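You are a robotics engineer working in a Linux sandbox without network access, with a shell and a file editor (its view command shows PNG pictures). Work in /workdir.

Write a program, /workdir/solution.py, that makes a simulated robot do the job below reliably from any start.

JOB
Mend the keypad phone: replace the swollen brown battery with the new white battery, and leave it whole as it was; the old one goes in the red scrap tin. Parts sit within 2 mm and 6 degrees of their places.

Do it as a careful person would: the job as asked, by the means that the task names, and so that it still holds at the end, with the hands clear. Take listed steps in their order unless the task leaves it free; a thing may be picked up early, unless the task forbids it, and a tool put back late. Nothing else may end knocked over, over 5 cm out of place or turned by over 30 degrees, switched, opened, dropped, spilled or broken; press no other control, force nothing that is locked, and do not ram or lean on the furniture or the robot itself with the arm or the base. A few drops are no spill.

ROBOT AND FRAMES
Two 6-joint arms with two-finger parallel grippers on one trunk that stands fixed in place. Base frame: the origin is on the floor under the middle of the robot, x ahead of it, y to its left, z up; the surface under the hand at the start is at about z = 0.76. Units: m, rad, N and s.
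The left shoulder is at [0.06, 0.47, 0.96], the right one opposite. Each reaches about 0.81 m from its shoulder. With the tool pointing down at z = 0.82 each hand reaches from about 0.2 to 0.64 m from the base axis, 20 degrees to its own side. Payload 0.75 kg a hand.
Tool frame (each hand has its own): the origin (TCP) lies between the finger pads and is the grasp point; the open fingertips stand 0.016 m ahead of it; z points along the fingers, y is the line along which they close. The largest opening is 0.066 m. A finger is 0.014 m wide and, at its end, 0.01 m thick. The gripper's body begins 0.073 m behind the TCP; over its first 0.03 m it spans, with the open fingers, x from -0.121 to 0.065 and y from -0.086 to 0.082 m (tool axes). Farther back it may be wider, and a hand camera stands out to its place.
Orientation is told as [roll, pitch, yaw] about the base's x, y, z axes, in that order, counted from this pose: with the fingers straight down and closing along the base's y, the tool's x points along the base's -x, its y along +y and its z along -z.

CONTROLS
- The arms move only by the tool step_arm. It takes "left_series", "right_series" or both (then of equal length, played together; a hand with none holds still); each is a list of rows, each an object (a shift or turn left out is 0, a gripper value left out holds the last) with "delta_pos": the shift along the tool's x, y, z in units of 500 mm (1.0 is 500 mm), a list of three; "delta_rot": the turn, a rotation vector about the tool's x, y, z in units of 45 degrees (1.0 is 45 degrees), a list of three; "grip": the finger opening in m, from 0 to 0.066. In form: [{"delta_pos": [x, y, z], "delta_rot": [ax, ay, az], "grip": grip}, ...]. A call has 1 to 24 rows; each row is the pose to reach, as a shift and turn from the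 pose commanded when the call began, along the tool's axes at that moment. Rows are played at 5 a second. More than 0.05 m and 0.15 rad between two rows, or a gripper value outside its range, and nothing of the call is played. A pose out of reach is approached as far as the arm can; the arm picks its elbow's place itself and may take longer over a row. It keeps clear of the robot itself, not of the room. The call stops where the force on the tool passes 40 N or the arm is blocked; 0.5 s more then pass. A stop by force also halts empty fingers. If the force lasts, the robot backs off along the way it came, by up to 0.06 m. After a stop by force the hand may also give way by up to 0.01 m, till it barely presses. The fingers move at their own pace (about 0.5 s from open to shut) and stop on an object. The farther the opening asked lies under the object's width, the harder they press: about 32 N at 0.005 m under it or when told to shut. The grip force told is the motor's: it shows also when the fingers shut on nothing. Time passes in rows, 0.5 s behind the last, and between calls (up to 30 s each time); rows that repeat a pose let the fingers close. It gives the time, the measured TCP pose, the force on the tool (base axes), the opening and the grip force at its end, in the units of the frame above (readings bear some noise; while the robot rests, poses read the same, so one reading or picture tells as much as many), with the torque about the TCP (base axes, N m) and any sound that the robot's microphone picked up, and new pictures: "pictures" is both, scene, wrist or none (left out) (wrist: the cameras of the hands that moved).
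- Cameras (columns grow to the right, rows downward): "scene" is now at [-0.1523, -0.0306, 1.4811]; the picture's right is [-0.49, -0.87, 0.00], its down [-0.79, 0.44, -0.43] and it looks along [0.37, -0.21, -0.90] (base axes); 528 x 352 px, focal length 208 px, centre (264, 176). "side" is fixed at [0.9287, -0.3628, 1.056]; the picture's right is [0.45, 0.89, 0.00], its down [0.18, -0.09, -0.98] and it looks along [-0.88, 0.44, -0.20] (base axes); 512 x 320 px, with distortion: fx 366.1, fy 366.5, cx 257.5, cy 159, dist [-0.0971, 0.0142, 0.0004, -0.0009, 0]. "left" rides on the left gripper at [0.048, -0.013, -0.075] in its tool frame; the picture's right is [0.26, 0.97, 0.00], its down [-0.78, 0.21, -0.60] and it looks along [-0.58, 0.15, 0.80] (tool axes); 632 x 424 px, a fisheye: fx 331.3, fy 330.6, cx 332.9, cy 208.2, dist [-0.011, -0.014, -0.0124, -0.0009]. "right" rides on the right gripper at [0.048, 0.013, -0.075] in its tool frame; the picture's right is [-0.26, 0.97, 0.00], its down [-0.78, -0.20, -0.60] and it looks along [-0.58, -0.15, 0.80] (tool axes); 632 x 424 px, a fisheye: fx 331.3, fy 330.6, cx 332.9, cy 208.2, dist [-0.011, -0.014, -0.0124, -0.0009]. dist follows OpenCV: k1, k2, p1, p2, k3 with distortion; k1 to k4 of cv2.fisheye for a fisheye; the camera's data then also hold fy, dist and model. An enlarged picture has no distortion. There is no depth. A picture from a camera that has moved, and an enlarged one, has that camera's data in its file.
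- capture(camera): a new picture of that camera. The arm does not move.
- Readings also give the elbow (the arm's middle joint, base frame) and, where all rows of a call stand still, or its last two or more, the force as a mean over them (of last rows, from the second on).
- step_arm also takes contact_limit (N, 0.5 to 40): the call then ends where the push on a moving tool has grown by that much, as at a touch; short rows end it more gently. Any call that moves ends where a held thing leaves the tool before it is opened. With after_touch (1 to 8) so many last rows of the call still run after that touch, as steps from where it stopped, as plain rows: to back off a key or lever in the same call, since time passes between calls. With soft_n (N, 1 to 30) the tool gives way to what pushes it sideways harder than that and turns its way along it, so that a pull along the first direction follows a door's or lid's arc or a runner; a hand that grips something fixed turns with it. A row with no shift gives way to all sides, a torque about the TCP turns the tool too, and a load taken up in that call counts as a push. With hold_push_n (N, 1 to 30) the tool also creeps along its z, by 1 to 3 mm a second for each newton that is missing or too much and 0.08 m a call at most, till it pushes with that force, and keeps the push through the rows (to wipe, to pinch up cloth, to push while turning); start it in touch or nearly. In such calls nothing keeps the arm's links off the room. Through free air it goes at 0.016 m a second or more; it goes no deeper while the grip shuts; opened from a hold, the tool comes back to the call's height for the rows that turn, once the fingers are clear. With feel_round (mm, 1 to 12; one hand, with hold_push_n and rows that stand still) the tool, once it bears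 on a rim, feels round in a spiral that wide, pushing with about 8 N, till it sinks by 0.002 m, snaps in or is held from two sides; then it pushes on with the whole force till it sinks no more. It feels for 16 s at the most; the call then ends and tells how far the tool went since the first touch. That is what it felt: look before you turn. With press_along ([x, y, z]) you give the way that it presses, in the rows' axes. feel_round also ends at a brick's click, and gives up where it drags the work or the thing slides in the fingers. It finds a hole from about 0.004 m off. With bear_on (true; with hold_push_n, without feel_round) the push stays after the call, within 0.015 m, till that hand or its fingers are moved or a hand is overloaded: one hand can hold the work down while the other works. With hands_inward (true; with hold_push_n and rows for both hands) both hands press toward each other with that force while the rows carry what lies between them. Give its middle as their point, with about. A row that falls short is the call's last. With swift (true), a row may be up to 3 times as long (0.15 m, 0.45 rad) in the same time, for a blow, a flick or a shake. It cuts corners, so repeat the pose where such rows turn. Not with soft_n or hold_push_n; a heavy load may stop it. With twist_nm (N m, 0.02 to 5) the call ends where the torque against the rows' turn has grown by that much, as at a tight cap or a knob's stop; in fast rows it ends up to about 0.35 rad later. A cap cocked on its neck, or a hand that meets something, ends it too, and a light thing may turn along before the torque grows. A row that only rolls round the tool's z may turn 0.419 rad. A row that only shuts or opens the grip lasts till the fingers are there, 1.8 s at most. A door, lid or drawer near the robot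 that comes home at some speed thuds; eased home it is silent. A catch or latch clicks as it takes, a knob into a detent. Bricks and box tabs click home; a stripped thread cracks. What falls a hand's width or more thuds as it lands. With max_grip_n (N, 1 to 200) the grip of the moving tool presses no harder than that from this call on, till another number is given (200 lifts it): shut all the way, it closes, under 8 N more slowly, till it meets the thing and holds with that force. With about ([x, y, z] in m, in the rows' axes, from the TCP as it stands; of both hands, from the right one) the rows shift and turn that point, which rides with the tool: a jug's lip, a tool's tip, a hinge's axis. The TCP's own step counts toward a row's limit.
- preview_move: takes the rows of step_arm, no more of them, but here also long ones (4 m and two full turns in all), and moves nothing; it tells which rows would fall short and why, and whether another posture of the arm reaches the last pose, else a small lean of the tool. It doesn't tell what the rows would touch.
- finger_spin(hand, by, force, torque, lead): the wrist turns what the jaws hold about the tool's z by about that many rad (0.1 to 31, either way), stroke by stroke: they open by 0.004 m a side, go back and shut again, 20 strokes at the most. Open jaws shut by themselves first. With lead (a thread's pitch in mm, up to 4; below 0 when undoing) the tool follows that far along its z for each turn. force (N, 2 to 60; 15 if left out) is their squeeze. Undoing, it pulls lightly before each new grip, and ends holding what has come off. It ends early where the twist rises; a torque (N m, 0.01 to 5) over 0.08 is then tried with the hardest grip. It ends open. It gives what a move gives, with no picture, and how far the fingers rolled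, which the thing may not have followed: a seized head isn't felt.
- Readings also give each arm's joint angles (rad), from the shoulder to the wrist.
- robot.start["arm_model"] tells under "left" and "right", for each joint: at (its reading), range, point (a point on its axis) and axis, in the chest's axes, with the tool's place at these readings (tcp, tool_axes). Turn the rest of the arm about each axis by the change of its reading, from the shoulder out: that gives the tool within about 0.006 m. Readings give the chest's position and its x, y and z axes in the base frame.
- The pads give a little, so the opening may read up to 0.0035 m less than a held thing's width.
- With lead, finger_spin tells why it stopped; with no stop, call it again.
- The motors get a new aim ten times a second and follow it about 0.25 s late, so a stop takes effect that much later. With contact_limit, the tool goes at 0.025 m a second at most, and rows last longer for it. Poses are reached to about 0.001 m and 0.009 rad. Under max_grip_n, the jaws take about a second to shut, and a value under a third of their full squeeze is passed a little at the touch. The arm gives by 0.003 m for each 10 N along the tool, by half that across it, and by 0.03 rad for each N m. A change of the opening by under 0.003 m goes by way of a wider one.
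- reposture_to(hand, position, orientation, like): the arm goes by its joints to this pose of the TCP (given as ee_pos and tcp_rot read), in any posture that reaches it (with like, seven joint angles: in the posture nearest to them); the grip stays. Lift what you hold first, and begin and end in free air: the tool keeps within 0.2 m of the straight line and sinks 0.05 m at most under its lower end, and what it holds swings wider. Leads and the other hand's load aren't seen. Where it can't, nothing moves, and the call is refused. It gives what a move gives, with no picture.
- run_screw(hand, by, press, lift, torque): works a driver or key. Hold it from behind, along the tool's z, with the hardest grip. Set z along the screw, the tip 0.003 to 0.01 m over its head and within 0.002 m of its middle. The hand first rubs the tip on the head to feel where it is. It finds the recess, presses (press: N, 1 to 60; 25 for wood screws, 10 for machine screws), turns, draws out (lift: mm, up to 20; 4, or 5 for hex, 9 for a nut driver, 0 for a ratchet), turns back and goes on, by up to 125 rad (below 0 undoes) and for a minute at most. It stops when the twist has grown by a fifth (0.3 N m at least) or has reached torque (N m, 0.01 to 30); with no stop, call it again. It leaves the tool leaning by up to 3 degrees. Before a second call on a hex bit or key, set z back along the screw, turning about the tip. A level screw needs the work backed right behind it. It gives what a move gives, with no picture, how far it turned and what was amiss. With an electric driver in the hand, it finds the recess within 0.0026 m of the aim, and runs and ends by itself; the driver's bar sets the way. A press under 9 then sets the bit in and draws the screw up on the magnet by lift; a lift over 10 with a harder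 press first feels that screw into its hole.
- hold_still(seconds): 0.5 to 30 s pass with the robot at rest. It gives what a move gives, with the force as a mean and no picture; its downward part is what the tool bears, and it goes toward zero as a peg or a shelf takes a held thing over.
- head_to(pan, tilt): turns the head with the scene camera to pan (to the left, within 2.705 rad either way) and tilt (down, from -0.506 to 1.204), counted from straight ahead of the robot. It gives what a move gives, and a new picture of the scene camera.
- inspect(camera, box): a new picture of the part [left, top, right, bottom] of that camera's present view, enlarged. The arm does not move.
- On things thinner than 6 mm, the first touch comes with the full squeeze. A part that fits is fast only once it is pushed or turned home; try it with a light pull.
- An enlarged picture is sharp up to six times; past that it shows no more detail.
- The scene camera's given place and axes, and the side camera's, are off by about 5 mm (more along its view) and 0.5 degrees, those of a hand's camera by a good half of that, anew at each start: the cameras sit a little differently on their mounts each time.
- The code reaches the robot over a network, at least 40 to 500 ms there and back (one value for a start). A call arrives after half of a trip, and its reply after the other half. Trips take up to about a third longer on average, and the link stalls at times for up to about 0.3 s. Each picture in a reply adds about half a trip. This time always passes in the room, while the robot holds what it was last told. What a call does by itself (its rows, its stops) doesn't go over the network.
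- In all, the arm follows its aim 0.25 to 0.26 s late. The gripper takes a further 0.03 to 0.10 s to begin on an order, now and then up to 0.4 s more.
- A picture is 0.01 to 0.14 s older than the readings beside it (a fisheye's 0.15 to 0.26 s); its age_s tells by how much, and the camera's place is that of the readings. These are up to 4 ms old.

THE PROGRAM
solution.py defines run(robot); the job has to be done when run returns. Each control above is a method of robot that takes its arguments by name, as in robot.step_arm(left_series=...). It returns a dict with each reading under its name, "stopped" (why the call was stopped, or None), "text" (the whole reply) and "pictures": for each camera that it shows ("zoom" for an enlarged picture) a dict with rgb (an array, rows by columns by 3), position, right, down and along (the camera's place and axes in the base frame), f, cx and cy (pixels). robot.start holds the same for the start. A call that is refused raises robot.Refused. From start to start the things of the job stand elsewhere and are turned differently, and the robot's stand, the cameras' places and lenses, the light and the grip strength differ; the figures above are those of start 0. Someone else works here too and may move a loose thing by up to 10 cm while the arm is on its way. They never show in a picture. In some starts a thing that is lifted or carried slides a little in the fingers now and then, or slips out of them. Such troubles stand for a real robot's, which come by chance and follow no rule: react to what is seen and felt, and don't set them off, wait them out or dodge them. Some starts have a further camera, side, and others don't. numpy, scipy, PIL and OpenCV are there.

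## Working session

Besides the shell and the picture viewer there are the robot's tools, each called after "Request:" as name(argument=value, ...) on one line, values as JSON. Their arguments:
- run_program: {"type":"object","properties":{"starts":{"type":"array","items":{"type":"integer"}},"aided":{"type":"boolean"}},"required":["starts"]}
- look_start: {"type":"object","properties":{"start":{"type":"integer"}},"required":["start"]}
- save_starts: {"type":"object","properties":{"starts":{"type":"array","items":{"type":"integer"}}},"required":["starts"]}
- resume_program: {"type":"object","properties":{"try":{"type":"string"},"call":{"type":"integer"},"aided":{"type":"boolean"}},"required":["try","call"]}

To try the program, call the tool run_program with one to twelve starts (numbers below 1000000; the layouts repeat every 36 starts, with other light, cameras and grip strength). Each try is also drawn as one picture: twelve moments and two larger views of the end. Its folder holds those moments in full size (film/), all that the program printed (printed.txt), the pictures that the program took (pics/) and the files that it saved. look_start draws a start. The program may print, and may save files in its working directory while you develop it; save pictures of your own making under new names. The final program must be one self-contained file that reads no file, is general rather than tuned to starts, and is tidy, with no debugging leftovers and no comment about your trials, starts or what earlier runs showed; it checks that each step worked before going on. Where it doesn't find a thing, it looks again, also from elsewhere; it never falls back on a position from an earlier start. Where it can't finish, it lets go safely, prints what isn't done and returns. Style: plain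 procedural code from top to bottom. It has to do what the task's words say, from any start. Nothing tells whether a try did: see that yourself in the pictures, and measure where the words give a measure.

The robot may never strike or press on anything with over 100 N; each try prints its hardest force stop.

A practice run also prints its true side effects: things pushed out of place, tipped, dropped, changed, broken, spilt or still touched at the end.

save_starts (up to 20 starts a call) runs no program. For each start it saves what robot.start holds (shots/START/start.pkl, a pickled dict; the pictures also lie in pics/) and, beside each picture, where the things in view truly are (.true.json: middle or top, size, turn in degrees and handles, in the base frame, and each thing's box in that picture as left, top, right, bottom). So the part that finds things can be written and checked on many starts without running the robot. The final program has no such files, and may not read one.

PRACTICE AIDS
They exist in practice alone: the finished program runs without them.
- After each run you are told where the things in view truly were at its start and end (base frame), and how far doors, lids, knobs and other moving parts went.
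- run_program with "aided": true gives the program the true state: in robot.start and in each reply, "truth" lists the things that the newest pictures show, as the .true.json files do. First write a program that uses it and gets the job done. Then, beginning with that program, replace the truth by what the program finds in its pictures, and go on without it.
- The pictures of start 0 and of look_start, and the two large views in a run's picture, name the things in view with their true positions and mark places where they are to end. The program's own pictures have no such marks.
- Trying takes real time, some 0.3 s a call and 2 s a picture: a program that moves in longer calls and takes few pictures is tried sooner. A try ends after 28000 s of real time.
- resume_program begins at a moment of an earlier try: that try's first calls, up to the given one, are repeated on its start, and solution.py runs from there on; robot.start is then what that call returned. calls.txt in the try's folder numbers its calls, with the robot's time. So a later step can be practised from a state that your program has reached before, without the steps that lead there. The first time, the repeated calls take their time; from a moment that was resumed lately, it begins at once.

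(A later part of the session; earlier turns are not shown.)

```bash
cd /workdir; cat a_arm.py a_things.py
```

```text
"""Mends the keypad phone: takes its cover off, swaps the battery and puts the cover back.

The scene camera finds things roughly, by matching drawings of them. The arms are soft and misread their own pose,
so a hand comes to a thing in stages, and after each its camera finds the thing anew by its edges.
Each piece of work starts from a fresh look at the bench. That checks the last one, and makes up for slips and for
things that have been moved. Poses are 4 x 4 matrices in the base frame; units are m, rad and N.
"""
import cv2
import numpy as np

TABLE = 0.76
WIDE = 0.066    # the fingers' widest opening
SLACK = 0.01    # how much wider than a thing they are as they come down around it
HOVER = 0.045   # the height from which a hand takes its first look at a thing
CLEAR = 0.0115  # the height over its place at which a part is just clear of the phone
UNFIT = 100     # the cost of a plan that will not do
YAWS = np.arange(16) * np.pi / 8

HANDS = {}   # each hand's state
PLACES = {}  # where a hand saw or left each thing last, the tin's place and the phone's home
HEARD = []   # the sounds of each move
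MISSED = []  # a loose part, once for each try at gripping it that has failed; twice calls for sliding it
SOUGHT = []  # the name and the supposed pose of each thing that a hand has sought in vain

# The tool's axes with the fingers straight down; where the fingertips touch, and where the hand's camera sees them.
DOWN = np.diag([-1.0, 1.0, -1.0])
TIP = np.array([0, 0, 0.016])
TIP_IN_VIEW = np.array([0.0035, 0, 0.016])

# The arm's turning joints and the link behind each; how stiff each is, how far it lags by friction,
# the least turn that takes up that lag, and its sag for each m of the tool's lever.
TURNING = [0, 1, 3, 4, 5, 6]
LINKS = np.array([[0, 0, 0], [0.0596, 0, 0.3], [0, 0, 0.3], [0, 0, 0], [0, 0, 0], [0, 0, 0.1997]])
STIFFNESS = np.array([160.0, 200.0, 300.0, 100.0, 100.0, 16.0])
DEAD_BAND = np.array([0.003, 0.02, 0.0065, 0.0035, 0.0036, 0.004])
LEAST_TURN = np.array([0.0015, 0.002, 0.003, 0.004, 0.004, 0.006])
SAG = np.array([0, 0.047, 0, 0.06, 0.04, 0])


class Setback(Exception):
    """A piece of work has gone wrong, and has to begin anew."""


# ---------------------------------------------------------------- poses

def turn(v):
    return cv2.Rodrigues(np.asarray(v, float))[0]


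def turn_of(R):
    v = np.array([R[2, 1] - R[1, 2], R[0, 2] - R[2, 0], R[1, 0] - R[0, 1]]) / 2
    s, c = np.linalg.norm(v), (np.trace(R) - 1) / 2
    return v * np.arctan2(s, c) / s if s > 1e-7 else cv2.Rodrigues(R)[0].ravel()


def frame(p=(0, 0, 0), R=np.eye(3)):
    T = np.eye(4)
    T[:3, :3], T[:3, 3] = R, p
    return T


def level(yaw, p=(0, 0, 0)):
    """A level pose, or one for each of many yaws."""
    T, c, s = np.zeros(np.shape(yaw) + (4, 4)) + np.eye(4), np.cos(yaw), np.sin(yaw)
    T[..., 0, 0], T[..., 0, 1], T[..., 1, 0], T[..., 1, 1], T[..., :3, 3] = c, -s, s, c, p
    return T


def heading(T):
    return np.arctan2(T[..., 1, 0], T[..., 0, 0])


def swing(A, B):
    """The shortest turn about the upright from one pose to another."""
    return (heading(B) - heading(A) + np.pi) % (2 * np.pi) - np.pi


def turned_like(T, other):
    """T, turned half round if it points away from the other pose."""
    return T @ level(np.pi) if abs(swing(other, T)) > np.pi / 2 else T


def raised(T, height):
    return frame([0, 0, height]) @ T


def inv(T):
    return frame(-T[:3, :3].T @ T[:3, 3], T[:3, :3].T)


def apply(T, P):
    return (T[..., :3, :3] @ np.swapaxes(P, -1, -2) + T[..., :3, 3:]).swapaxes(-1, -2)


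def gap(A, B):
    """The shift and the turn from one pose to another."""
    return np.r_[B[:3, 3] - A[:3, 3], turn_of(B[:3, :3] @ A[:3, :3].T)]


def near(A, B, distance, angle=np.inf):
    e = gap(A, B)
    return np.linalg.norm(e[:3]) < distance and np.linalg.norm(e[3:]) < angle


def between(A, B, u):
    e = gap(A, B) * u
    return frame(A[:3, 3] + e[:3], turn(e[3:]) @ A[:3, :3])


def camera_pose(pic):
    u, _, v = np.linalg.svd(np.array([pic['right'], pic['down'], pic['along']]).T)
    return frame(pic['position'], u @ v)


# ---------------------------------------------------------------- the arms

def forward(hand, q):
    """The tool's pose at these joint angles, with each joint's axis and place."""
    R, p, axes, points = np.eye(3), hand['shoulder'], [], []
    for axis, angle, link in zip(hand['axes'], q, LINKS):
        axes.append(R @ axis)
        points.append(p)
        R = R @ turn(axis * angle)
        p = p + R @ link
    return frame(p, R), np.array(axes), np.array(points)


def joints_for(hand, T):
    """The joint angles for a pose, or for each of many."""
    upper, fore, kink = np.linalg.norm(LINKS[1]), LINKS[2, 2], np.arctan2(LINKS[1, 0], LINKS[1, 2])
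    x, y, z = np.moveaxis(T[..., :3, 3] - T[..., :3, :3] @ LINKS[5] - hand['shoulder'], -1, 0)
    bend = np.arccos(np.clip((x * x + y * y + z * z - upper ** 2 - fore ** 2) / (2 * upper * fore), -1, 0.98))
    way = np.arctan2(y, x)
    dip = np.arctan2(np.hypot(x, y), z) - np.arctan2(fore * np.sin(bend), upper + fore * np.cos(bend))
    a, b, c, d = np.cos(way), np.sin(way), np.cos(dip + bend), np.sin(dip + bend)
    wrist = np.moveaxis([[c * a, c * b, -d], [-b, a, 0 * a], [d * a, d * b, c]], (0, 1), (-2, -1)) @ T[..., :3, :3]
    s = -hand['side']
    return np.stack([s * way, dip - kink, bend + kink, s * np.arctan2(wrist[..., 1, 2], wrist[..., 0, 2]),
                     np.arccos(np.clip(wrist[..., 2, 2], -1, 1)),
                     s * np.arctan2(wrist[..., 2, 1], -wrist[..., 2, 0])], -1)


def leeway(hand, q):
    """How far the joints are from their limits, and the elbow from being stretched."""
    return np.minimum(np.minimum(q - hand['limits'][:, 0], hand['limits'][:, 1] - q).min(-1), q[..., 2] - 0.42)


def aim_for(hand, q, ahead=0):
    """The pose to command so that the soft joints come to these angles under the arm's own weight."""
    T, axes, points = forward(hand, q)
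    return forward(hand, q + hand['bias'] + SAG * np.cross(axes, T[:3, 3] - points)[:, 2] + ahead)[0]


def note(reply):
    for name, hand in HANDS.items():
        hand['q'] = np.array(reply[name + '_joint angles'])[TURNING]
        hand['pose'] = forward(hand, hand['q'])[0]
        hand['opening'] = reply[name + '_opening']
    HEARD.append(str(reply.get('heard') or ''))
    return reply


def set_up(robot):
    for record in (PLACES, HEARD, MISSED, SOUGHT):
        record.clear()
    for name, side in (('left', 1), ('right', -1)):
        roll, bend = [0, 0, -side], [0, 1, 0]
        HANDS[name] = dict(
            name=name, side=side, parked=False,
            shoulder=np.add(robot.start['chest position'], [0.06, 0.47 * side, 0]),
            axes=np.array([roll, bend, bend, roll, bend, roll], float),
            limits=np.array(robot.start['arm_model'][name]['range'])[TURNING],
            bias=np.zeros(6),  # what is added to the joints' aims, learnt from their misses
            sighted=0.5,       # how well its camera has seen its fingertips
            offset=np.eye(4),  # from the scene camera's view of the bench to its own camera's
            hold=np.eye(4),    # the tool's planned pose in the frame of the thing at hand
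            failed=[],         # the holds that have failed in this step
            load=None,         # the thing in its fingers
            held=np.eye(4),    # that thing's pose in the tool's frame
            spot=None)         # where that thing can be laid down
    note(robot.start)
    for name, hand in HANDS.items():
        hand['aim'] = hand['pose']
        hand['eye'] = inv(hand['pose']) @ camera_pose(robot.start['pictures'][name])


def play(robot, hand, aims, grip=None, **options):
    """Sends the poses as rows, with more between them where they lie far apart."""
    path, hand['parked'] = [hand['aim']], False
    for T in aims:
        start = path[-1]
        e = gap(start, T)
        n = int(max(np.linalg.norm(e[:3]) / 0.045, np.linalg.norm(e[3:]) / 0.14)) + 1
        path += [between(start, T, (k + 1) / n) for k in range(n)]
    for first in range(1, len(path), 24):
        rows = []
        for T in path[first:first + 24]:
            d = inv(hand['aim']) @ T
            rows.append({'delta_pos': (d[:3, 3] / 0.5).tolist(),
                         'delta_rot': (turn_of(d[:3, :3]) / (np.pi / 4)).tolist()})
            if grip is not None:
                rows[-1]['grip'] = float(grip)
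        reply = note(robot.step_arm(**{hand['name'] + '_series': rows}, **options))
        hand['aim'] = T
        if reply['stopped'] or 'as far as' in reply['text']:
            hand['aim'] = hand['pose']
            raise Setback(f"the {hand['name']} arm stopped short: {reply['stopped'] or 'out of reach'}")


def move(robot, hand, goals, step=0.025, grip=None, learn=False):
    """Moves straight to a goal or through several. Each joint is aimed ahead by its lag, and eased at the end."""
    aims, start, q = [], hand['pose'], hand['q']
    for goal in np.reshape(goals, (-1, 4, 4)):
        first, last = q, joints_for(hand, goal)
        n = int(max(np.linalg.norm(gap(start, goal)[:3]) / step, np.abs(last - first).max() / min(0.12, step * 8))) + 1
        way = np.array([between(start, goal, u) for u in np.linspace(0, 1, n + 1)])
        if not hand['load'] or np.abs(np.diff(joints_for(hand, way), axis=0)).max() > 0.6:
            way[:, :3, :3] = [forward(hand, angles)[0][:3, :3] for angles in np.linspace(first, last, n + 1)]
        for T in way[1:]:
            q, before = joints_for(hand, T), q
            aims.append(aim_for(hand, q, DEAD_BAND * np.clip((q - before) * n / LEAST_TURN, -1, 1)))
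        aims.append(aims[-1])
        start = goal
    play(robot, hand, aims + [aims[-1], aim_for(hand, q)], grip)
    MOVES.append((hand['name'], len(LOG) - 1, learn, first, q, hand['q'], hand['bias']))  #D
    if learn:
        hand['bias'] = hand['bias'] + 0.65 * (np.abs(q - first) > LEAST_TURN) * np.clip(q - hand['q'], -0.02, 0.02)


def set_grip(robot, hand, opening, **options):
    play(robot, hand, [hand['aim']] * 3, opening, **options)


def press(robot, hand, pose, force, rows=4):
    """Leans the aim so far under the pose that the fingertips press down with this force."""
    q = joints_for(hand, pose)
    _, axes, points = forward(hand, q)
    give = -force * np.cross(axes, apply(pose, TIP[None]) - points)[:, 2] / STIFFNESS
    aim = aim_for(hand, q, give + np.clip(give, -DEAD_BAND, DEAD_BAND))
    play(robot, hand, [between(hand['aim'], aim, (k + 1) / rows) for k in range(rows)])


# ---------------------------------------------------------------- the things
# A thing's frame lies in the middle of its top, x along its length: the phone's at its cover, toward its head,
# a battery's toward its contacts. Drawings are in mm. A colour is brightness, green over red and green over blue.

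# How the colour steps at an edge, and the colours of patches as against the bare table.
BRIGHT, GREENER, GREYER = np.array([1.0, 0, 0]), np.array([0, 0.5, 0]), np.array([0, 1.5, -1.0])
TEAL, GREY, PALE, RED = (0.45, 0.57, -0.08), (-0.13, 0.09, -0.06), (0.05, 0.1, -0.08), (0.07, -0.42, 0)
WHITE, BEIGE, BLACK, GOLD = (0.9, 0.11, -0.07), (0.65, 0.08, 0.03), (-0.25, 0.1, -0.07), (0.6, 0, 0.12)
BLUE = (0.55, 0.52, -0.19)
DULL, REDDISH, TEALISH, BLUISH, GREENISH = range(5)


def lines(ends, kind, step=1.5):
    """Points along straight edges, each with its direction and the colour step from its right to its left."""
    rows = []
    for a, b in np.array(ends, float):
        length = np.linalg.norm(b - a)
        n = int(length / step) + 1
        rows += [[*(a + (b - a) * (k + 0.5) / n) / 1000, *(b - a) / length, *kind] for k in range(n)]
    return np.array(rows)


def oblong(x0, x1, y0, y1, z):
    c = [(x0, y0, z), (x1, y0, z), (x1, y1, z), (x0, y1, z)]
    return [(c[k], c[(k + 1) % 4]) for k in range(4)]


def outline(x0, x1, width, radius, top, bottom, bevel, kind, eye):
    """The silhouette of a rounded slab as the eye sees it."""
    E = []
    for k, (a, b) in enumerate(oblong(x0 + radius, x1 - radius, radius - width / 2, width / 2 - radius, top)):
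        angles = (k - 1 + np.linspace(0, 1, 5 if radius > 2 else 2)) * np.pi / 2
        arc = [np.add(b, radius * np.array([np.cos(t), np.sin(t), 0])) for t in angles]
        E += [lines([(arc[0] + np.subtract(a, b), arc[0])], kind, 2), lines(list(zip(arc, arc[1:])), kind, 3)]
    E = np.vstack(E)
    out = np.cross(E[:, 3:6], [0, 0, 1])
    ray = eye - E[:, :3]
    facing = (ray * out).sum(1)
    slope = np.arctan2(np.abs(facing), ray[:, 2])
    E[:, :3] -= out * (bevel / 1000 * (1 - np.cos(slope)))[:, None]
    inset = bevel * (1 - np.sin(slope))
    E[:, 2] = np.where(facing > 0, bottom + inset, top - inset) / 1000
    return E


def cover_edges(eye):
    return outline(-39.35, 39.35, 50, 5.8, 0, -8.8, 0.7, GREENER, eye)


def tin_edges(eye):
    return outline(-60, 60, 90, 8, 0, -28, 1, -GREENER, eye)


def battery_edges(eye):
    """A battery's rim, its black band and its contacts."""
    top = lines(oblong(-26.3, 26.3, -16.7, 16.7, -0.1), BRIGHT, 2)
    ray = eye - top[:, :3]
    over_side = (np.cross(top[:, 3:6], [0, 0, 1]) * ray).sum(1) > 0.2 * ray[:, 2]
    rim = np.vstack([outline(-26.6, 26.6, 34, 0.8, 0, -5, 0.2, BRIGHT, eye), top[over_side]])
    E = [rim[(rim[:, 0] < 0.019) | (rim[:, 2] < -0.002)], lines([((18.8, -16, 0), (18.8, 16, 0))], BRIGHT)]
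    for y in (-4, -8, -12):
        a, _, b, c = oblong(21.8, 25.6, y - 1.35, y + 1.35, 0)
        E.append(lines([a, b, c], BRIGHT, 1))
    return np.vstack(E)


def face_edges(eye):
    """Those of a battery's edges that show when it lies in the bay."""
    E = battery_edges(eye)
    return E[E[:, 2] > -0.002]


def head_edges(eye):
    """The rim of the phone's head, and its speaker's slots."""
    rim = outline(-39.3, 76.55, 50, 7.6, 0, -14.3, 2.1, GREYER, eye)
    slots = [lines(oblong(44.85, 51.9, y - 0.65, y + 0.65, 0), BRIGHT, 2.5) for y in range(-9, 10, 3)]
    return np.vstack([rim[rim[:, 0] > 0.046]] + slots)


def whole_edges(eye):
    cover, seam = cover_edges(eye), lines([((39.1, -17, -0.3), (39.1, 17, -0.3))], GREENER, 2)
    return np.vstack([cover[cover[:, 0] < 0.035], seam, head_edges(eye)])


def open_edges(eye):
    """The open phone's head, body, contacts and the walls of its bay."""
    body = outline(-39.3, 76.55, 50, 7.6, -6.9, -14.3, 1.7, GREYER, eye)
    contacts = [lines(oblong(26.5, 29.4, y - 1.15, y + 1.15, -4.15)[:3], BRIGHT) for y in (-4, -8, -12)]
    walls = [((-29.3, -17, -4.1), (-29.3, 17, -4.1)), ((26.4, 17, -4.1), (26.4, -1, -4.1))]
    for a, b in ((-27.5, -16.4), (12.5, 25)):
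        walls += [((a, 18.35, -4.1), (b, 18.35, -4.1)), ((b, -18.35, -4.1), (a, -18.35, -4.1))]
    return np.vstack([head_edges(eye), body[body[:, 0] < 0.034], *contacts, lines(walls, BRIGHT)])


def empty_edges(eye):
    labels = oblong(-23.45, -3.4, -14, 14, -8) + oblong(4.45, 20.5, -13, 13, -8)
    return np.vstack([open_edges(eye), lines(labels, BRIGHT, 2.3)])


def loaded_edges(eye):
    return np.vstack([open_edges(eye), face_edges(eye - BAY[:3, 3]) + np.r_[BAY[:3, 3], [0] * 6]])


def battery_looks(colour, x=0, top=0, bottom=5):
    """Like all looks, patches in the order of painting: their bounds in x, y and depth, and their colour."""
    return [(x - 26.5, x + 26.5, -17, 17, top, bottom, colour),
            (x + 19, x + 26, -16.6, 16.6, top, top, BLACK),
            (x + 22, x + 26.5, -13, -3, top, top, GOLD),
            (x - 21, x - 14.4, -10.3, 10.3, top, top, (0.55, 0.1, -0.07))]


BODY = [(-39.3, 76.7, -25, 25, 7, 16, GREY), (-37, -29, -19, 19, 4, 4, PALE),
        (26, 35, -22, 22, 4, 4, PALE), (26, 29.4, -13, -3, 4, 4, GOLD)]
HEAD = [(39.3, 76.7, -25, 25, 0, 7, GREY), (44.4, 51.4, -9.6, 9.6, 0, 0, (0.25, 0.1, -0.07))]
LABELS = [(-23.5, -3.4, -14, 14, 8, 8, WHITE), (4.5, 20.5, -13, 13, 8, 8, (0.6, 0.08, -0.04))]

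# A thing's box holds its least and most x, half its width and its height. It is gripped at one of its grips (the
# first by choice), so deep and so hard; a loose one also elsewhere. Its mark is a place along it, a tint, and the
# least of that tint that shows there. The weight evens out the scores of the phone's forms.
COVER = dict(name='cover', box=(-0.0393, 0.0393, 0.025, 0.0085), grips=[0], depth=0.0065, squeeze=20, loose=True,
             edges=cover_edges, looks=[(-39.3, 39.3, -25, 25, 0, 8, TEAL)], hues=[TEALISH])
NEW = dict(name='new battery', box=(-0.0265, 0.0265, 0.017, 0.0053), grips=[0], depth=0.0043, squeeze=15, loose=True,
           edges=battery_edges, looks=battery_looks(WHITE), hues=[DULL], mark=(0.002, [0.04, 0, -1], 0.028))
OLD = dict(NEW, name='old battery', looks=battery_looks(BEIGE), mark=(0.002, [-0.04, 0, 1], -0.028))
TIN = dict(name='tin', box=(-0.06, 0.06, 0.045, 0.028), loose=False,
           edges=tin_edges, looks=[(-60, 60, -45, 45, 0, 18, RED)], hues=[REDDISH])
REST = dict(name='rest', box=(-0.043, 0.043, 0.035, 0.003), looks=[(-43, 43, -35, 35, 0, 3, BLUE)], hues=[BLUISH])
EMPTY = dict(name='phone', box=(-0.0393, 0.0767, 0.025, 0.016), grips=[0.048, 0.015], depth=0.012, squeeze=30,
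             loose=False, edges=empty_edges, looks=BODY + LABELS + HEAD, hues=[DULL], mark=(0.06, [0, 1, 0], 0.045),
             weight=1.06)
WITH_OLD = dict(EMPTY, edges=loaded_edges, looks=BODY + battery_looks(BEIGE, -1.2, 3, 3) + HEAD, weight=1)
WITH_NEW = dict(WITH_OLD, looks=BODY + battery_looks(WHITE, -1.2, 3, 3) + HEAD)
WHOLE = dict(EMPTY, edges=whole_edges, looks=BODY + HEAD + COVER['looks'], hues=[DULL, TEALISH], weight=0.78)

BAY = frame([-0.0012, 0, -0.0032])  # the battery's place in the phone
ON_HEAD = np.array([0.055, 0, 0])   # where the phone can be held down
BLOCK = (0.0205, 0.011)             # half the length and width of the block in the middle of the flat battery rest
BENCH = frame([0.42, 0, TABLE])     # the middle of what both hands reach
THICKNESS = 0.045                   # of the table's top


def corners(thing, margin=0):
    x0, x1, y, depth = thing['box']
    return np.array([[a, b, c] for a in (x0 - margin, x1 + margin) for b in (-y - margin, y + margin)
                     for c in (0, -depth)])


def footprint(thing):
    x0, x1, y, _ = thing['box']
    return np.array([[a, b, 0] for a in np.linspace(x0, x1, 7) for b in np.linspace(-y, y, 4)])


def on_table(thing, T):
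    """The pose of a thing that lies flat on the table under T."""
    return level(heading(T), [*T[:2, 3], TABLE + thing['box'][3]])


def lies_on(phone, thing, T):
    """Whether a thing at T reaches over the phone."""
    x0, x1, y, _ = WHOLE['box']
    P = apply(inv(phone) @ T, footprint(thing))
    return np.any((P[:, 0] > x0) & (P[:, 0] < x1) & (np.abs(P[:, 1]) < y))
```

```bash
cd /workdir; cat a_see.py a_find.py; cat w21.py; cat w1.py w11.py
```

```text
# ---------------------------------------------------------------- pictures

def pixels(pic, P):
    """Where points, given in the camera's frame, lie in its picture."""
    x, y, z = P[..., 0], P[..., 1], P[..., 2]
    if pic.get('model') == 'fisheye':
        r = np.hypot(x, y) + 1e-12
        t = np.arctan2(r, z)
        g = t * np.polyval([*pic['dist'][::-1], 1], t * t) / r
    else:
        g = 1 / np.maximum(z, 1e-4)
    return np.stack([pic['cx'] + pic['f'] * x * g, pic['cy'] + pic.get('fy', pic['f']) * y * g], -1)


def sample(img, uv):
    uv = uv.astype(np.float32)
    return cv2.remap(img, uv[..., 0], uv[..., 1], cv2.INTER_LINEAR, borderMode=cv2.BORDER_REPLICATE)


def coloured(pic):
    r, g, b = cv2.split(cv2.GaussianBlur(pic['rgb'].astype(np.float32), (0, 0), 0.8) + 12)
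    light = r + g + b
    return dict(pic, colours=np.dstack([light / np.median(light), (g - r) / (g + r), (g - b) / (g + b)]))


def zoom(robot, camera, lens, P):
    """An enlarged picture that holds the points P, given in the camera's frame."""
    uv = pixels(lens, P)
    size = lens['rgb'].shape[1::-1]
    lo = np.clip(uv.min(0), 0, np.subtract(size, 40))
    hi = np.clip(uv.max(0), lo + 40, size)
    return coloured(robot.inspect(camera=camera, box=[int(v) for v in (*lo, *hi)])['pictures']['zoom'])


def unhidden(pic, bodies):
    """A mask of what these convex bodies, given in the camera's frame, leave free."""
    free = np.ones(pic['rgb'].shape[:2], np.float32)
    for P in bodies:
        cv2.fillConvexPoly(free, cv2.convexHull(np.clip(pixels(pic, P), -2e4, 2e4).astype(np.int32)), 0)
    free[:3], free[-3:], free[:, :3], free[:, -3:] = 0, 0, 0, 0
    return free


def without(pic, thing, T, margin):
    """The picture with a thing at T masked out."""
    return dict(pic, free=pic['free'] * unhidden(pic, [apply(inv(pic['place']) @ T, corners(thing, margin))]))


def hand_picture(robot, hand, P):
    """The hand camera's picture of the points P, with the fingers masked out."""
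    place = hand['pose'] @ hand['eye']
    pic = zoom(robot, hand['name'], robot.start['pictures'][hand['name']], apply(inv(place), P))
    y = hand['opening'] / 2
    finger = np.array([[side * x, y + out, z] for side in (-1, 1) for x, z, outs in
                       ((0.0062, 0.001, (-0.001, 0.003)), (0.02, -0.045, (-0.001, 0.025))) for out in outs])
    fingers = [apply(inv(hand['eye']), TIP_IN_VIEW + finger * [1, side, 1]) for side in (-1, 1)]
    return dict(pic, place=place, free=unhidden(pic, fingers))


def scene_picture(robot, T, length, width):
    """The scene camera's picture of the table around T."""
    lens = robot.head_to(pan=0, tilt=0.95)['pictures']['scene']
    part = np.array([[T[0, 3] + x * length, T[1, 3] + y * width, TABLE] for x in (-0.5, 0.5) for y in (-0.5, 0.5)])
    pic = zoom(robot, 'scene', lens, apply(inv(camera_pose(lens)), part))
    return dict(pic, place=camera_pose(pic), free=unhidden(pic, []))


# ---------------------------------------------------------------- matching a thing's looks

def overhead(pic, plane, reach, cell):
    """The picture's colours on a square of the plane, less the bare table's, and where the picture shows it."""
    s = np.arange(-round(reach / cell), round(reach / cell) + 1) * cell
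    x, y = np.meshgrid(s, s)
    uv = pixels(pic, apply(inv(pic['place']) @ plane, np.dstack([x, y, 0 * x])))
    blur = 0.4 * np.linalg.norm(np.diff(uv[len(s) // 2, len(s) // 2:][:2], axis=0))
    C = sample(cv2.GaussianBlur(pic['colours'], (0, 0), np.clip(blur, 0.3, 8)), uv)
    C[..., 0] = np.log(C[..., 0])
    shown = sample(pic['free'], uv) > 0.99
    # The table is what shows brown or, under a colour cast, the brownest third of all that is not red.
    rest = C[shown & (C[..., 1] > -0.22)]
    if len(rest):
        C -= np.median(rest[rest[:, 1] <= max(-0.045, np.percentile(rest[:, 1], 33))], 0)
    return C * shown[..., None], shown


def bare(C):
    return (np.abs(C[..., 1]) < 0.045) & (np.abs(C[..., 2]) < 0.06)


def hues(C):
    red, green = C[..., 1] < -0.11, C[..., 1] > 0.2
    return np.select([red, green & (C[..., 2] < -0.08 - 0.1 * C[..., 1]), green & (C[..., 2] > 0.07), green],
                     [REDDISH, BLUISH, GREENISH, TEALISH], DULL)


def evened(colours):
    """Scales colours so that faint differences count beside strong ones."""
    return (np.arcsinh(np.multiply(colours, [1, 20, 15])) * [3, 1, 1]).astype(np.float32)


def drawing(thing, slant, cell):
    """The thing on the bare table, with the sides that show at this slant, and the drawing's first corner."""
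    P = corners(thing, 0.007)
    P = P[:, :2] - P[:, 2:] * slant
    x, y = np.meshgrid(*(np.arange(lo, hi, cell) for lo, hi in zip(P.min(0), P.max(0))))
    img = np.zeros(x.shape + (3,), np.float32)
    for x0, x1, y0, y1, top, bottom, colour in thing['looks']:
        for depth in np.linspace(bottom, top, (bottom - top + 7) // 4):
            u, v = x * 1000 - depth * slant[0], y * 1000 - depth * slant[1]
            inside = np.array([np.minimum(u - x0, x1 - u), np.minimum(v - y0, y1 - v)]) / cell / 1000
            shaded = np.subtract(colour, [0.45 if depth > top else 0, 0, 0])
            img += np.clip(inside + 0.5, 0, 1).prod(0)[..., None] * (evened(shaded) - img)
    return img - img.mean((0, 1)), P.min(0)


def likeness(img, squared, shown, D):
    """How well the drawing D matches the shown part of an image at each place, from about -1 to 1."""
    match = cv2.matchTemplate(img, D, cv2.TM_CCORR)
    sums, squares, area = (cv2.boxFilter(v, -1, D.shape[1::-1], anchor=(0, 0), normalize=False)
                           [:match.shape[0], :match.shape[1]] for v in (img, squared, shown + 1e-3))
    drawn = np.dstack([cv2.matchTemplate(shown, v, cv2.TM_CCORR) for v in (*cv2.split(D), (D * D).sum(2))])
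    spread = squares + drawn[..., 3] - ((sums ** 2).sum(2) + (drawn[..., :3] ** 2).sum(2)) / area
    return 2.1 * (match - (sums * drawn[..., :3]).sum(2) / area) / (spread + 0.1 * (D * D).sum())


def search(pic, thing, guess, reach, yaws, cell):
    """The score and pose of the best match of the thing's drawing, near the guess and in its plane."""
    C, shown = overhead(pic, guess, reach + np.linalg.norm(corners(thing, 0.015), axis=1).max(), cell)
    C = evened(C) * cv2.blur(np.isin(hues(C), thing['hues']).astype(np.float32), (3, 3))[..., None]
    layers = [C, (C * C).sum(2), shown.astype(np.float32)]
    n, best = len(C) // 2, (-1, guess)
    for yaw in yaws:
        plane = guess @ level(yaw)
        eye = (inv(plane) @ pic['place'])[:3, 3]
        D, corner = drawing(thing, np.clip(eye[:2] / eye[2], -1.5, 1.5), cell)
        turned = cv2.getRotationMatrix2D((n, n), np.degrees(yaw), 1)
        score = likeness(*(cv2.warpAffine(layer, turned, C.shape[:2]) for layer in layers), D)
        x, y = np.meshgrid(*((np.arange(m) - n) * cell - c for m, c in zip(score.shape[::-1], corner)))
        k = np.argmax(np.where(np.hypot(x, y) <= reach, score, -1))
        if score.flat[k] > best[0]:
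            best = (score.flat[k], plane @ frame([x.flat[k], y.flat[k], 0]))
    return best


def has_mark(pic, thing, T):
    """Whether the thing's tint shows at T. It tells the batteries apart, and the phone from its loose parts."""
    if 'mark' not in thing:
        return True
    x, tint, least = thing['mark']
    return np.median(overhead(pic, T @ frame([x, 0, 0]), 0.1, 0.002)[0][45:56, 45:56] @ tint) > least


def spy(pic, thing, guess, reach):
    """The score and pose of the thing's best match near the guess, turned any way. It passes over a like thing."""
    for _ in range(2):
        T = search(pic, thing, guess, reach, np.radians(np.arange(0, 360, 15)), 0.003)[1]
        halves = [search(pic, thing, T, 0.008, half + np.radians(np.arange(-9, 10, 3)), 0.001) for half in (0, np.pi)]
        for score, found in sorted(halves, key=lambda match: -match[0]):
            if has_mark(pic, thing, found):
                log('   spy', model_name(thing), reach, float(score), mm(found)[[0, 1, 5]])  #D
                return score * thing.get('weight', 1) * pic.get('weight', 1), found
        log('   spy', model_name(thing), reach, 'passes over', float(score), mm(found)[[0, 1, 5]])  #D
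        pic = without(pic, thing, T, 0.004)
    return 0, guess


# ---------------------------------------------------------------- fitting a thing's edges

def across(pic, T, E):
    """The edge points in the picture, with the ways along and across their edges."""
    uv = pixels(pic, apply(T, E[:, :3]))
    t = pixels(pic, apply(T, E[:, :3] + 1e-4 * E[:, 3:6])) - uv
    t /= np.linalg.norm(t, axis=1, keepdims=True) + 1e-12
    return uv, t, t[:, ::-1] * [1, -1]


def edge_steps(pic, T, E, reach):
    """For each edge point: the best fitting colour step within reach across it, that way, and the step's strength."""
    uv, t, n = across(pic, T, E)
    s = np.arange(-reach - 1, reach + 1.01, 0.5)
    line = uv[:, None] + s[None, :, None] * n[:, None]
    profile = sum(sample(pic['colours'], line + a * t[:, None]) for a in (-3, -1.5, 0, 1.5, 3)) / 5
    g = ((profile[:, 4:] - profile[:, :-4]) * E[:, None, 6:]).sum(2)
    s = s[2:-2]
    k = np.clip(np.argmax(g * np.exp(-0.5 * (s / reach) ** 2), 1), 1, len(s) - 2)
    a, b, c = (g[np.arange(len(k)), k + i] for i in (-1, 0, 1))
    d = s[k] + 0.5 * np.clip(0.5 * (a - c) / np.minimum(a - 2 * b + c, -1e-6), -1, 1)
    return uv + d[:, None] * n, n, b


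def best_shifts(pic, edges, guess, reach, depth=0):
    """The three distinct shifts of the guess, in its own axes, that lay its edges best on the picture's."""
    T = inv(pic['place']) @ guess
    E = edges(inv(T)[:3, 3])
    steps = [np.arange(-round(r / 0.0006), round(r / 0.0006) + 1) * 0.0006 for r in (reach, reach, depth)]
    shifts = np.stack(np.meshgrid(*steps), -1).reshape(-1, 3)
    n = 3 * across(pic, T, E)[2]
    uv = pixels(pic, apply(T, E[None, :, :3] + shifts[:, None]))
    step = ((sample(pic['colours'], uv + n) - sample(pic['colours'], uv - n)) * E[:, 6:]).sum(2)
    score, best = (np.clip(step, -0.25, 0.25) * sample(pic['free'], uv)).sum(1), []
    for _ in range(3):
        best.append(shifts[score.argmax()])
        score[np.linalg.norm(shifts - best[-1], axis=1) < 0.002] = -np.inf
    return best


def fit(pic, edges, guess, doubt, shift=(0, 0, 0), reaches=(10, 6, 4, 3, 2)):
    """A pose refined by the edges and held near the guess by the doubt (m, rad), and the share of edges that agree."""
    start, sigma = inv(pic['place']) @ guess, np.repeat(doubt, 3)
    x = np.r_[shift, 0, 0, 0] / sigma

    def posed(x):
        return start @ frame(x[:3] * sigma[:3], turn(x[3:] * sigma[3:]))

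    def misses(x):
        return ((pixels(pic, apply(posed(x), E[:, :3])) - found) * n).sum(1)

    for reach in reaches:
        E = edges(inv(posed(x))[:3, 3])
        E = E[sample(pic['free'], pixels(pic, apply(posed(x), E[None, :, :3])))[0] > 0.99]
        if len(E) < 12:
            return guess, 0
        found, n, strength = edge_steps(pic, posed(x), E, reach)
        sure = np.clip(strength / 0.06, 0, 1)
        for _ in range(4):
            r = misses(x)
            J = np.stack([(misses(x + 1e-3 * e) - r) / 1e-3 for e in np.eye(6)], 1)
            w = sure ** 2 / ((reach / 4) ** 2 + r ** 2) / 4
            x = x - np.linalg.solve(J.T @ (J * w[:, None]) + np.eye(6), J.T @ (w * r) + x)
    agrees, lengthwise = (np.abs(misses(x)) < 1) & (sure > 0.4), np.abs(E[:, 3]) > 0.7
    each_way = [agrees[way].mean() + 0.2 for way in (lengthwise, ~lengthwise) if way.sum() > 7]
    return pic['place'] @ posed(x), min([agrees.sum() / max(len(E), 60)] + each_way)


def track(pic, edges, guess, doubt):
    """The pose and share of edges that are known to within some mm."""
    best = (guess, 0)
    for shift in best_shifts(pic, edges, guess, 0.0045):
        found = fit(pic, edges, guess, doubt, shift)
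        if found[1] > best[1] + 0.03:
            best = found
        if best[1] >= 0.93:
            break
    seen(pic, edges, guess, *best)  #D
    return best


def identify(pic, thing, guess, reach, halves=(0,)):
    """Likewise for a thing that is only roughly known and may lie aslant. It fits from starts around its matches."""
    best, rng = (guess, 0), np.random.default_rng(0)
    matches = [search(pic, thing, guess, reach, half + np.radians(np.arange(-15, 16, 3)), 0.001) for half in halves]
    starts = [T for score, T in sorted(matches, key=lambda match: -match[0]) if score > 0.25]
    for k in range(16 * len(starts)):
        start, scatter = best[0] if k % 4 == 3 else starts[k % 4 % len(starts)], float(k > 1)
        start = start @ frame(rng.normal(0, 0.002 * scatter, 3), turn(rng.normal(0, 0.12 * scatter, 3) * [1, 1, 0.1]))
        found = fit(pic, thing['edges'], start, (0.01, 0.1), reaches=(30, 20, 12, 8, 5, 3, 2)[k // 4 % 3:])
        if found[1] > best[1] + 0.03:
            best = found
        if best[1] >= 0.93:
            break
    seen(pic, thing['edges'], guess, *best)  #D
    return best


def preferred(first, second):
    """The first of two fits, unless the second is clearly better."""
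    return second if 1 - second[1] < 0.45 * (1 - first[1]) else first


def second_guess(pic, thing, best, guess, reach, halves=(0,)):
    """Where the best fit so far is bad, seeks the thing by its looks around a guess."""
    return preferred(best, identify(pic, thing, guess, reach, halves)) if best[1] < 0.82 else best


def follow(pic, thing, guess, doubt, reach):
    """The pose and share of a thing that was seen before. Where little of it shows, only its edges find it again."""
    edges = thing['edges']
    best = second_guess(pic, thing, track(pic, edges, guess, doubt), guess, reach)
    if best[1] < 0.6:
        return preferred(best, track(pic, edges, guess @ frame(best_shifts(pic, edges, guess, 0.012)[0]), doubt))
    return best


def slants(pic, thing, T):
    """The planes in which a part that shows at T may lie instead: on the tin's rim, or leaning any way."""
    ray = pic['place'][:3, 3] - T[:3, 3]
    low, high = (frame(T[:3, 3] + ray * (on_table(thing, T)[2, 3] + up - T[2, 3]) / ray[2]) for up in (0.011, 0.028))
    return [high] + [low @ frame(R=turn(0.5 * axis)) for axis in level(YAWS[::2])[:, :3, 0]]


def make_out(pic, thing, guess):
    """The pose and share of a thing at first sight. A part may lie otherwise than guessed, or be the other battery."""
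    if thing['name'] in ('phone', 'tin'):
        return identify(pic, thing, guess, 0.035)
    T = spy(pic, thing, guess, 0.04)[1]
    best = identify(pic, thing, T, 0.012, (0, np.pi))
    if best[1] < 0.82:
        matches = [spy(pic, thing, plane, 0.02) for plane in slants(pic, thing, T)]
        for _, T in sorted(matches, key=lambda match: -match[0])[:2]:
            best = second_guess(pic, thing, best, T, 0.008, (0, np.pi))
    T, share = best
    return turned_like(T, guess) if thing is COVER else T, share * has_mark(pic, thing, T)


# ---------------------------------------------------------------- looking with a hand

def find_camera(robot, hand):
    """Finds where the hand's camera really sits, from its view of the open fingertips, till it has had a clear one."""
    if hand['sighted'] > 0.9:
        return
    ends = []
    for side in (-1, 1):
        a, b = (TIP_IN_VIEW * 1000 + [x, side * (hand['opening'] * 500 - 0.1), 0] for x in (5, -5))
        c = a + [0, side * 1.7, 0]
        pairs = (c + [2.4, side * 5.1, -12], c), (a, b), (b, b + [-5.4, side * 1.45, -15])
        ends += [pair[::side] for pair in pairs]
    E = lines(ends, GREYER - BRIGHT, 1.0)
    pic = hand_picture(robot, hand, apply(hand['pose'], E[:, :3] * [2, 1.25, 1]))
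    pic['free'] = unhidden(pic, [])
    shift = best_shifts(pic, lambda eye: E, hand['pose'], 0.007, 0.007)[0]
    tool, share = fit(pic, lambda eye: E, hand['pose'], (0.003, 0.002), shift)
    log('eye', hand['name'], mm(inv(hand['pose']) @ tool), share)  #D
    if share > hand['sighted']:
        hand['eye'], hand['sighted'] = inv(tool) @ pic['place'], share


def span(thing, hold):
    """The width of a thing between the fingers."""
    x0, x1, y, _ = thing['box']
    return x1 - x0 if abs(hold[0, 1]) > 0.7 else 2 * y


def has_hold(hand, thing):
    return abs(hand['opening'] + 0.001 - span(thing, hand['hold'])) < 0.0035


def peer(robot, hand, P=np.zeros((0, 3))):
    """The hand's picture of the points P. It also notes how the load sits in the fingers, and masks the load out."""
    if not hand['load']:
        return hand_picture(robot, hand, P)
    thing, T = hand['load'], hand['pose'] @ hand['held']
    pic = hand_picture(robot, hand, np.vstack([P, apply(T, corners(thing, 0.006))]))
    found, share = follow(pic, thing, T, (0.003, 0.03), 0.012)
    if share < 0.45 or not has_hold(hand, thing):
        raise Setback(f"the {thing['name']} does not sit in the fingers as it should")
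    hand['held'] = inv(hand['pose']) @ found
    if not near(hand['held'], inv(hand['hold']), 0.02, 0.22):
        raise Setback(f"the {thing['name']} has slid too far in the fingers")
    return without(pic, thing, found, 0.0006)


def look(robot, hand, thing, guess, rough=False):
    """The thing's pose as the hand's camera sees it."""
    pic = peer(robot, hand, apply(guess, corners(thing, 0.03 if rough else 0.008)))
    T, share = make_out(pic, thing, guess) if rough else follow(pic, thing, guess, (0.0015, 0.008), 0.025)
    if share < (0.62 if rough else 0.5):
        SOUGHT.append((thing['name'], guess))
        raise Setback(f"the {thing['name']} is not where it was")
    PLACES[thing['name']] = T
    return T


def sits(robot, hand, phone, body, part, place, slack):
    """Whether a part has its place on the phone, each told by its edges. The hand goes where it sees the head, too."""
    hold = hand['hold']
    move(robot, hand, phone @ frame([0.03 if hold[0, 0] > 0 else 0, 0, HOVER]) @ hold, 0.012, WIDE)
    pic = peer(robot, hand, apply(phone, corners(WHOLE, 0.008)))
    phone, share = track(pic, body, phone, (0.0015, 0.008))
    found, part_share = track(pic, part, phone @ place, (0.0015, 0.03))
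    log('   sits', mm(inv(phone @ place) @ found), share, part_share)  #D
    # Blur makes a bright part look larger, and so nearer: a miss along the line of sight counts half.
    miss, ray = gap(phone @ place, found), found[:3, 3] - pic['place'][:3, 3]
    miss[:3] -= 0.5 * ray * (ray @ miss[:3]) / (ray @ ray)
    return share > 0.55 and part_share > 0.7 and near(frame(miss[:3], turn(miss[3:])), np.eye(4), slack, 30 * slack)


# ---------------------------------------------------------------- finding things on the bench

def park(robot, hand):
    """Draws the hand back and takes it out of the scene camera's view."""
    if hand['parked']:
        return
    rest = frame([0.30, 0.36 * hand['side'], TABLE + 0.22], DOWN)
    back = (TABLE + 0.08 - hand['pose'][2, 3]) / -hand['pose'][2, 2]
    if back > 0.005:
        move(robot, hand, hand['pose'] @ frame([0, 0, -back]), 0.015)
    move(robot, hand, rest, 0.04, WIDE)
    note(robot.reposture_to(hand=hand['name'], position=rest[:3, 3].tolist(), orientation=[0, 0, 0],
                            like=np.insert(joints_for(hand, rest), 2, 0).tolist()))
    hand.update(aim=between(rest, hand['pose'], 0.5), parked=True)
    find_camera(robot, hand)


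def pictures(robot, view, T):
    """The view of the bench and, as more are asked for, a closer one around T and each hand's, which count less."""
    yield view
    yield scene_picture(robot, T, 0.34, 0.4)
    for hand in HANDS.values():
        half = np.array([[x, y * hand['side'], 0] for x in (-0.2, 0.2) for y in (-0.08, 0.3)])
        move(robot, hand, frame([0.27, 0.1 * hand['side'], TABLE + 0.27], DOWN), 0.04)
        pic = hand_picture(robot, hand, apply(BENCH, half))
        park(robot, hand)
        yield dict(pic, weight=0.85)


def find(robot, view, forms, sure):
    """Which of its forms a thing has, and its pose on the table. In doubt it looks again, also from elsewhere,
    and then favours the place where a hand saw it last and shuns those where one has sought it in vain."""
    name, matches = forms[0]['name'], []
    last = PLACES.get(name, BENCH)
    for pic in pictures(robot, view, last):
        for T, reach in [(last, 0.055), (BENCH, 0.28)] + [(last, 0.13)] * (pic is not view):
            matches += [(*spy(pic, form, on_table(form, T), reach), form) for form in forms]
        score, T, form = max(matches, key=lambda match: match[0])
        if score > sure:
            return form, T
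    matches = [(score + 0.15 * (name in PLACES and near(T, on_table(form, last), 0.06)), T, form)
               for score, T, form in matches]
    matches = [(score - 0.08 * sum(sought == name and near(T, place, 0.035) for sought, place in SOUGHT), T, form)
               for score, T, form in matches if score > 0.75 * sure]
    if not matches:
        raise Setback(f'the {name} is not to be seen')
    _, T, form = max(matches, key=lambda match: match[0])
    return form, T


def survey(robot):
    """The view of the whole bench. It also finds the tin."""
    view = scene_picture(robot, BENCH, 0.46, 0.64)
    VIEWS.append((len(LOG) - 1, dict(PLACES)))  #D
    PLACES['tin'] = find(robot, view, [TIN], 0.4)[1]
    return view


def find_part(robot, view, thing):
    """The pose of the cover or of a battery. Near where a hand saw it last, it is taken to be turned as it was then."""
    T = find(robot, view, [thing], 0.7)[1]
    last = PLACES.get(thing['name'], T)
    return frame(T[:3, 3], last[:3, :3]) if near(T, last, 0.06) else turned_like(T, last)


def is_scrapped(view):
    """Whether the old battery's beige, a third of its face or more, shows inside the tin's rim."""
    C = overhead(view, PLACES['tin'], 0.1, 0.002)[0][31:70, 24:77]
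    return np.sum((hues(C) == DULL) & (C[..., 2] > 0)) > 150


def find_in_bay(battery, phone):
    """A battery that the scene shows over the bay, loose unless it lies in it, and its pose as a hand saw it turned."""
    T = phone @ BAY
    last = PLACES.get(battery['name'], T)
    if near(T, last, 0.045):
        T = frame(T[:3, 3], last[:3, :3])
    return dict(battery, loose=not near(T, phone @ BAY, 0.005, 0.3)), T
from w11 import *
class R: start=pickle.load(open('runs/069_start350/log.pkl','rb'))[0][2]
set_up(R)
ims=[]
for d in sys.argv[1:]:
    view=first_view('runs/'+d); PLACES.clear()
    PLACES['tin']=spy(view,TIN,on_table(TIN,BENCH),0.28)[1]; s,phone=spy(view,WHOLE,on_table(WHOLE,BENCH),0.28)
    spots,costs=free_spots(view,WHOLE,phone)
    W=ways_to_hold(WHOLE,phone)
    sh=plan_shift(view,phone)
    print(d,round(s,2),mm(phone)[[0,1,5]],'open',plan_opening(phone[None],0)[0],'fit spots',(costs<UNFIT).sum(),'ways',[(round(c,2),h['name'],hd(o)) for c,h,o in W[:6]],'shift',sh[0],[mm(x)[[0,1,5]] for x in sh[3:]])
    ok=costs<UNFIT
    t,*pl=plan_opening(spots[ok],costs[ok]); print('   best spot regardless of the way there',t,[mm(x)[[0,1,5]] for x in pl[:1]])
    for c,h,o in W[:8]:
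        mv=costs+0.5*(c+carry_strain(h,WHOLE,phone,spots,o)); k=mv<UNFIT/2
        if k.any(): t,*pl=plan_opening(spots[k],mv[k]); print('   ',round(c,2),h['name'],hd(o),k.sum(),t,[mm(x)[[0,1,5]] for x in pl[:1]])
    s=np.arange(-100,101)*0.003; x,y=np.meshgrid(s,s)
    uv=pixels(view,apply(inv(view['place'])@BENCH,np.dstack([x,y,0*x])))
    im=np.clip(sample(view['rgb'],uv)*1.5,0,255).astype(np.uint8)[...,::-1].copy()
    b=room_on_bench(view,WHOLE,phone,0.012,True)>0
    im[b]=(0.7*im[b]+0.3*np.array([0,255,0])).astype(np.uint8)
    ims.append(cv2.resize(np.ascontiguousarray(im.transpose(1,0,2)[::-1,::-1]),None,fx=2,fy=2))
cv2.imwrite('pics/m0.png',np.hstack(ims))
import json,sys
NOOUT=1
exec(''.join(open('/workdir/'+f).read() for f in 'a_arm.py a_things.py a_see.py a_find.py a_plan.py a_do.py dev.py'.split()))
def log(*a): pass
def load(p):
    d=json.load(open(p+'.json')); d['rgb']=cv2.imread(p+'.png')[...,::-1].copy(); d=coloured(d); d['place']=camera_pose(d); d['free']=unhidden(d,[]); return d
if __name__=='__main__':
    P='runs/058_start329/pics/'
    view=load(P+'116_zoom'); sc,T=spy(view,EMPTY,on_table(EMPTY,BENCH),0.28); print(sc,mm(T))
    for n in ('119','127','135'):
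        pic=load(P+n+'_zoom')
        C=pic['colours']; print('median',np.median(C.reshape(-1,3),0), 'brown share',((C[...,1]<-0.045)&(C[...,1]>-0.22)).mean())
        s,F=search(pic,EMPTY,T,0.035,np.radians(np.arange(-15,16,3)),0.001); print(' search',s,mm(inv(T)@F))
        F,sh=identify(pic,EMPTY,T,0.035); print(' ident',sh,mm(inv(T)@F))
        cv2.imwrite('pics/w%s.png'%n,draw(pic,empty_edges,F)[...,::-1])
from w1 import *
import glob,os
def first_view(d):
    fs=sorted(glob.glob(d+'/pics/*_scene.json'),key=lambda f:int(os.path.basename(f).split('_')[0]))
    n=int(os.path.basename(fs[1]).split('_')[0])+1
    return load(d+'/pics/%03d_zoom'%n)
def all_runs():
    seen_={}
    for d in sorted(glob.glob('runs/*_start*')):
        st=int(d.split('start')[1])
        if int(d[5:8])<30: continue
        fs=glob.glob(d+'/pics/*_scene.json')
        if len(fs)>2: seen_.setdefault(st,d)
    return seen_
if __name__=='__main__':
    R=all_runs(); print(len(R),sorted(R))
    out=[]
    for st in sorted(R,key=lambda s:(s%36,s)):
        try: v=first_view(R[st])
        except Exception as e: print(st,e); continue
        C,shown=overhead(v,BENCH,0.3,0.003)
        s=np.arange(-100,101)*0.003; x,y=np.meshgrid(s,s)
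        uv=pixels(v,apply(inv(v['place'])@BENCH,np.dstack([x,y,0*x])))
        rgb=sample(v['rgb'],uv)*shown[...,None]
        out.append((st,C,shown,rgb))
    pickle.dump(out,open('charts.pkl','wb'))
```

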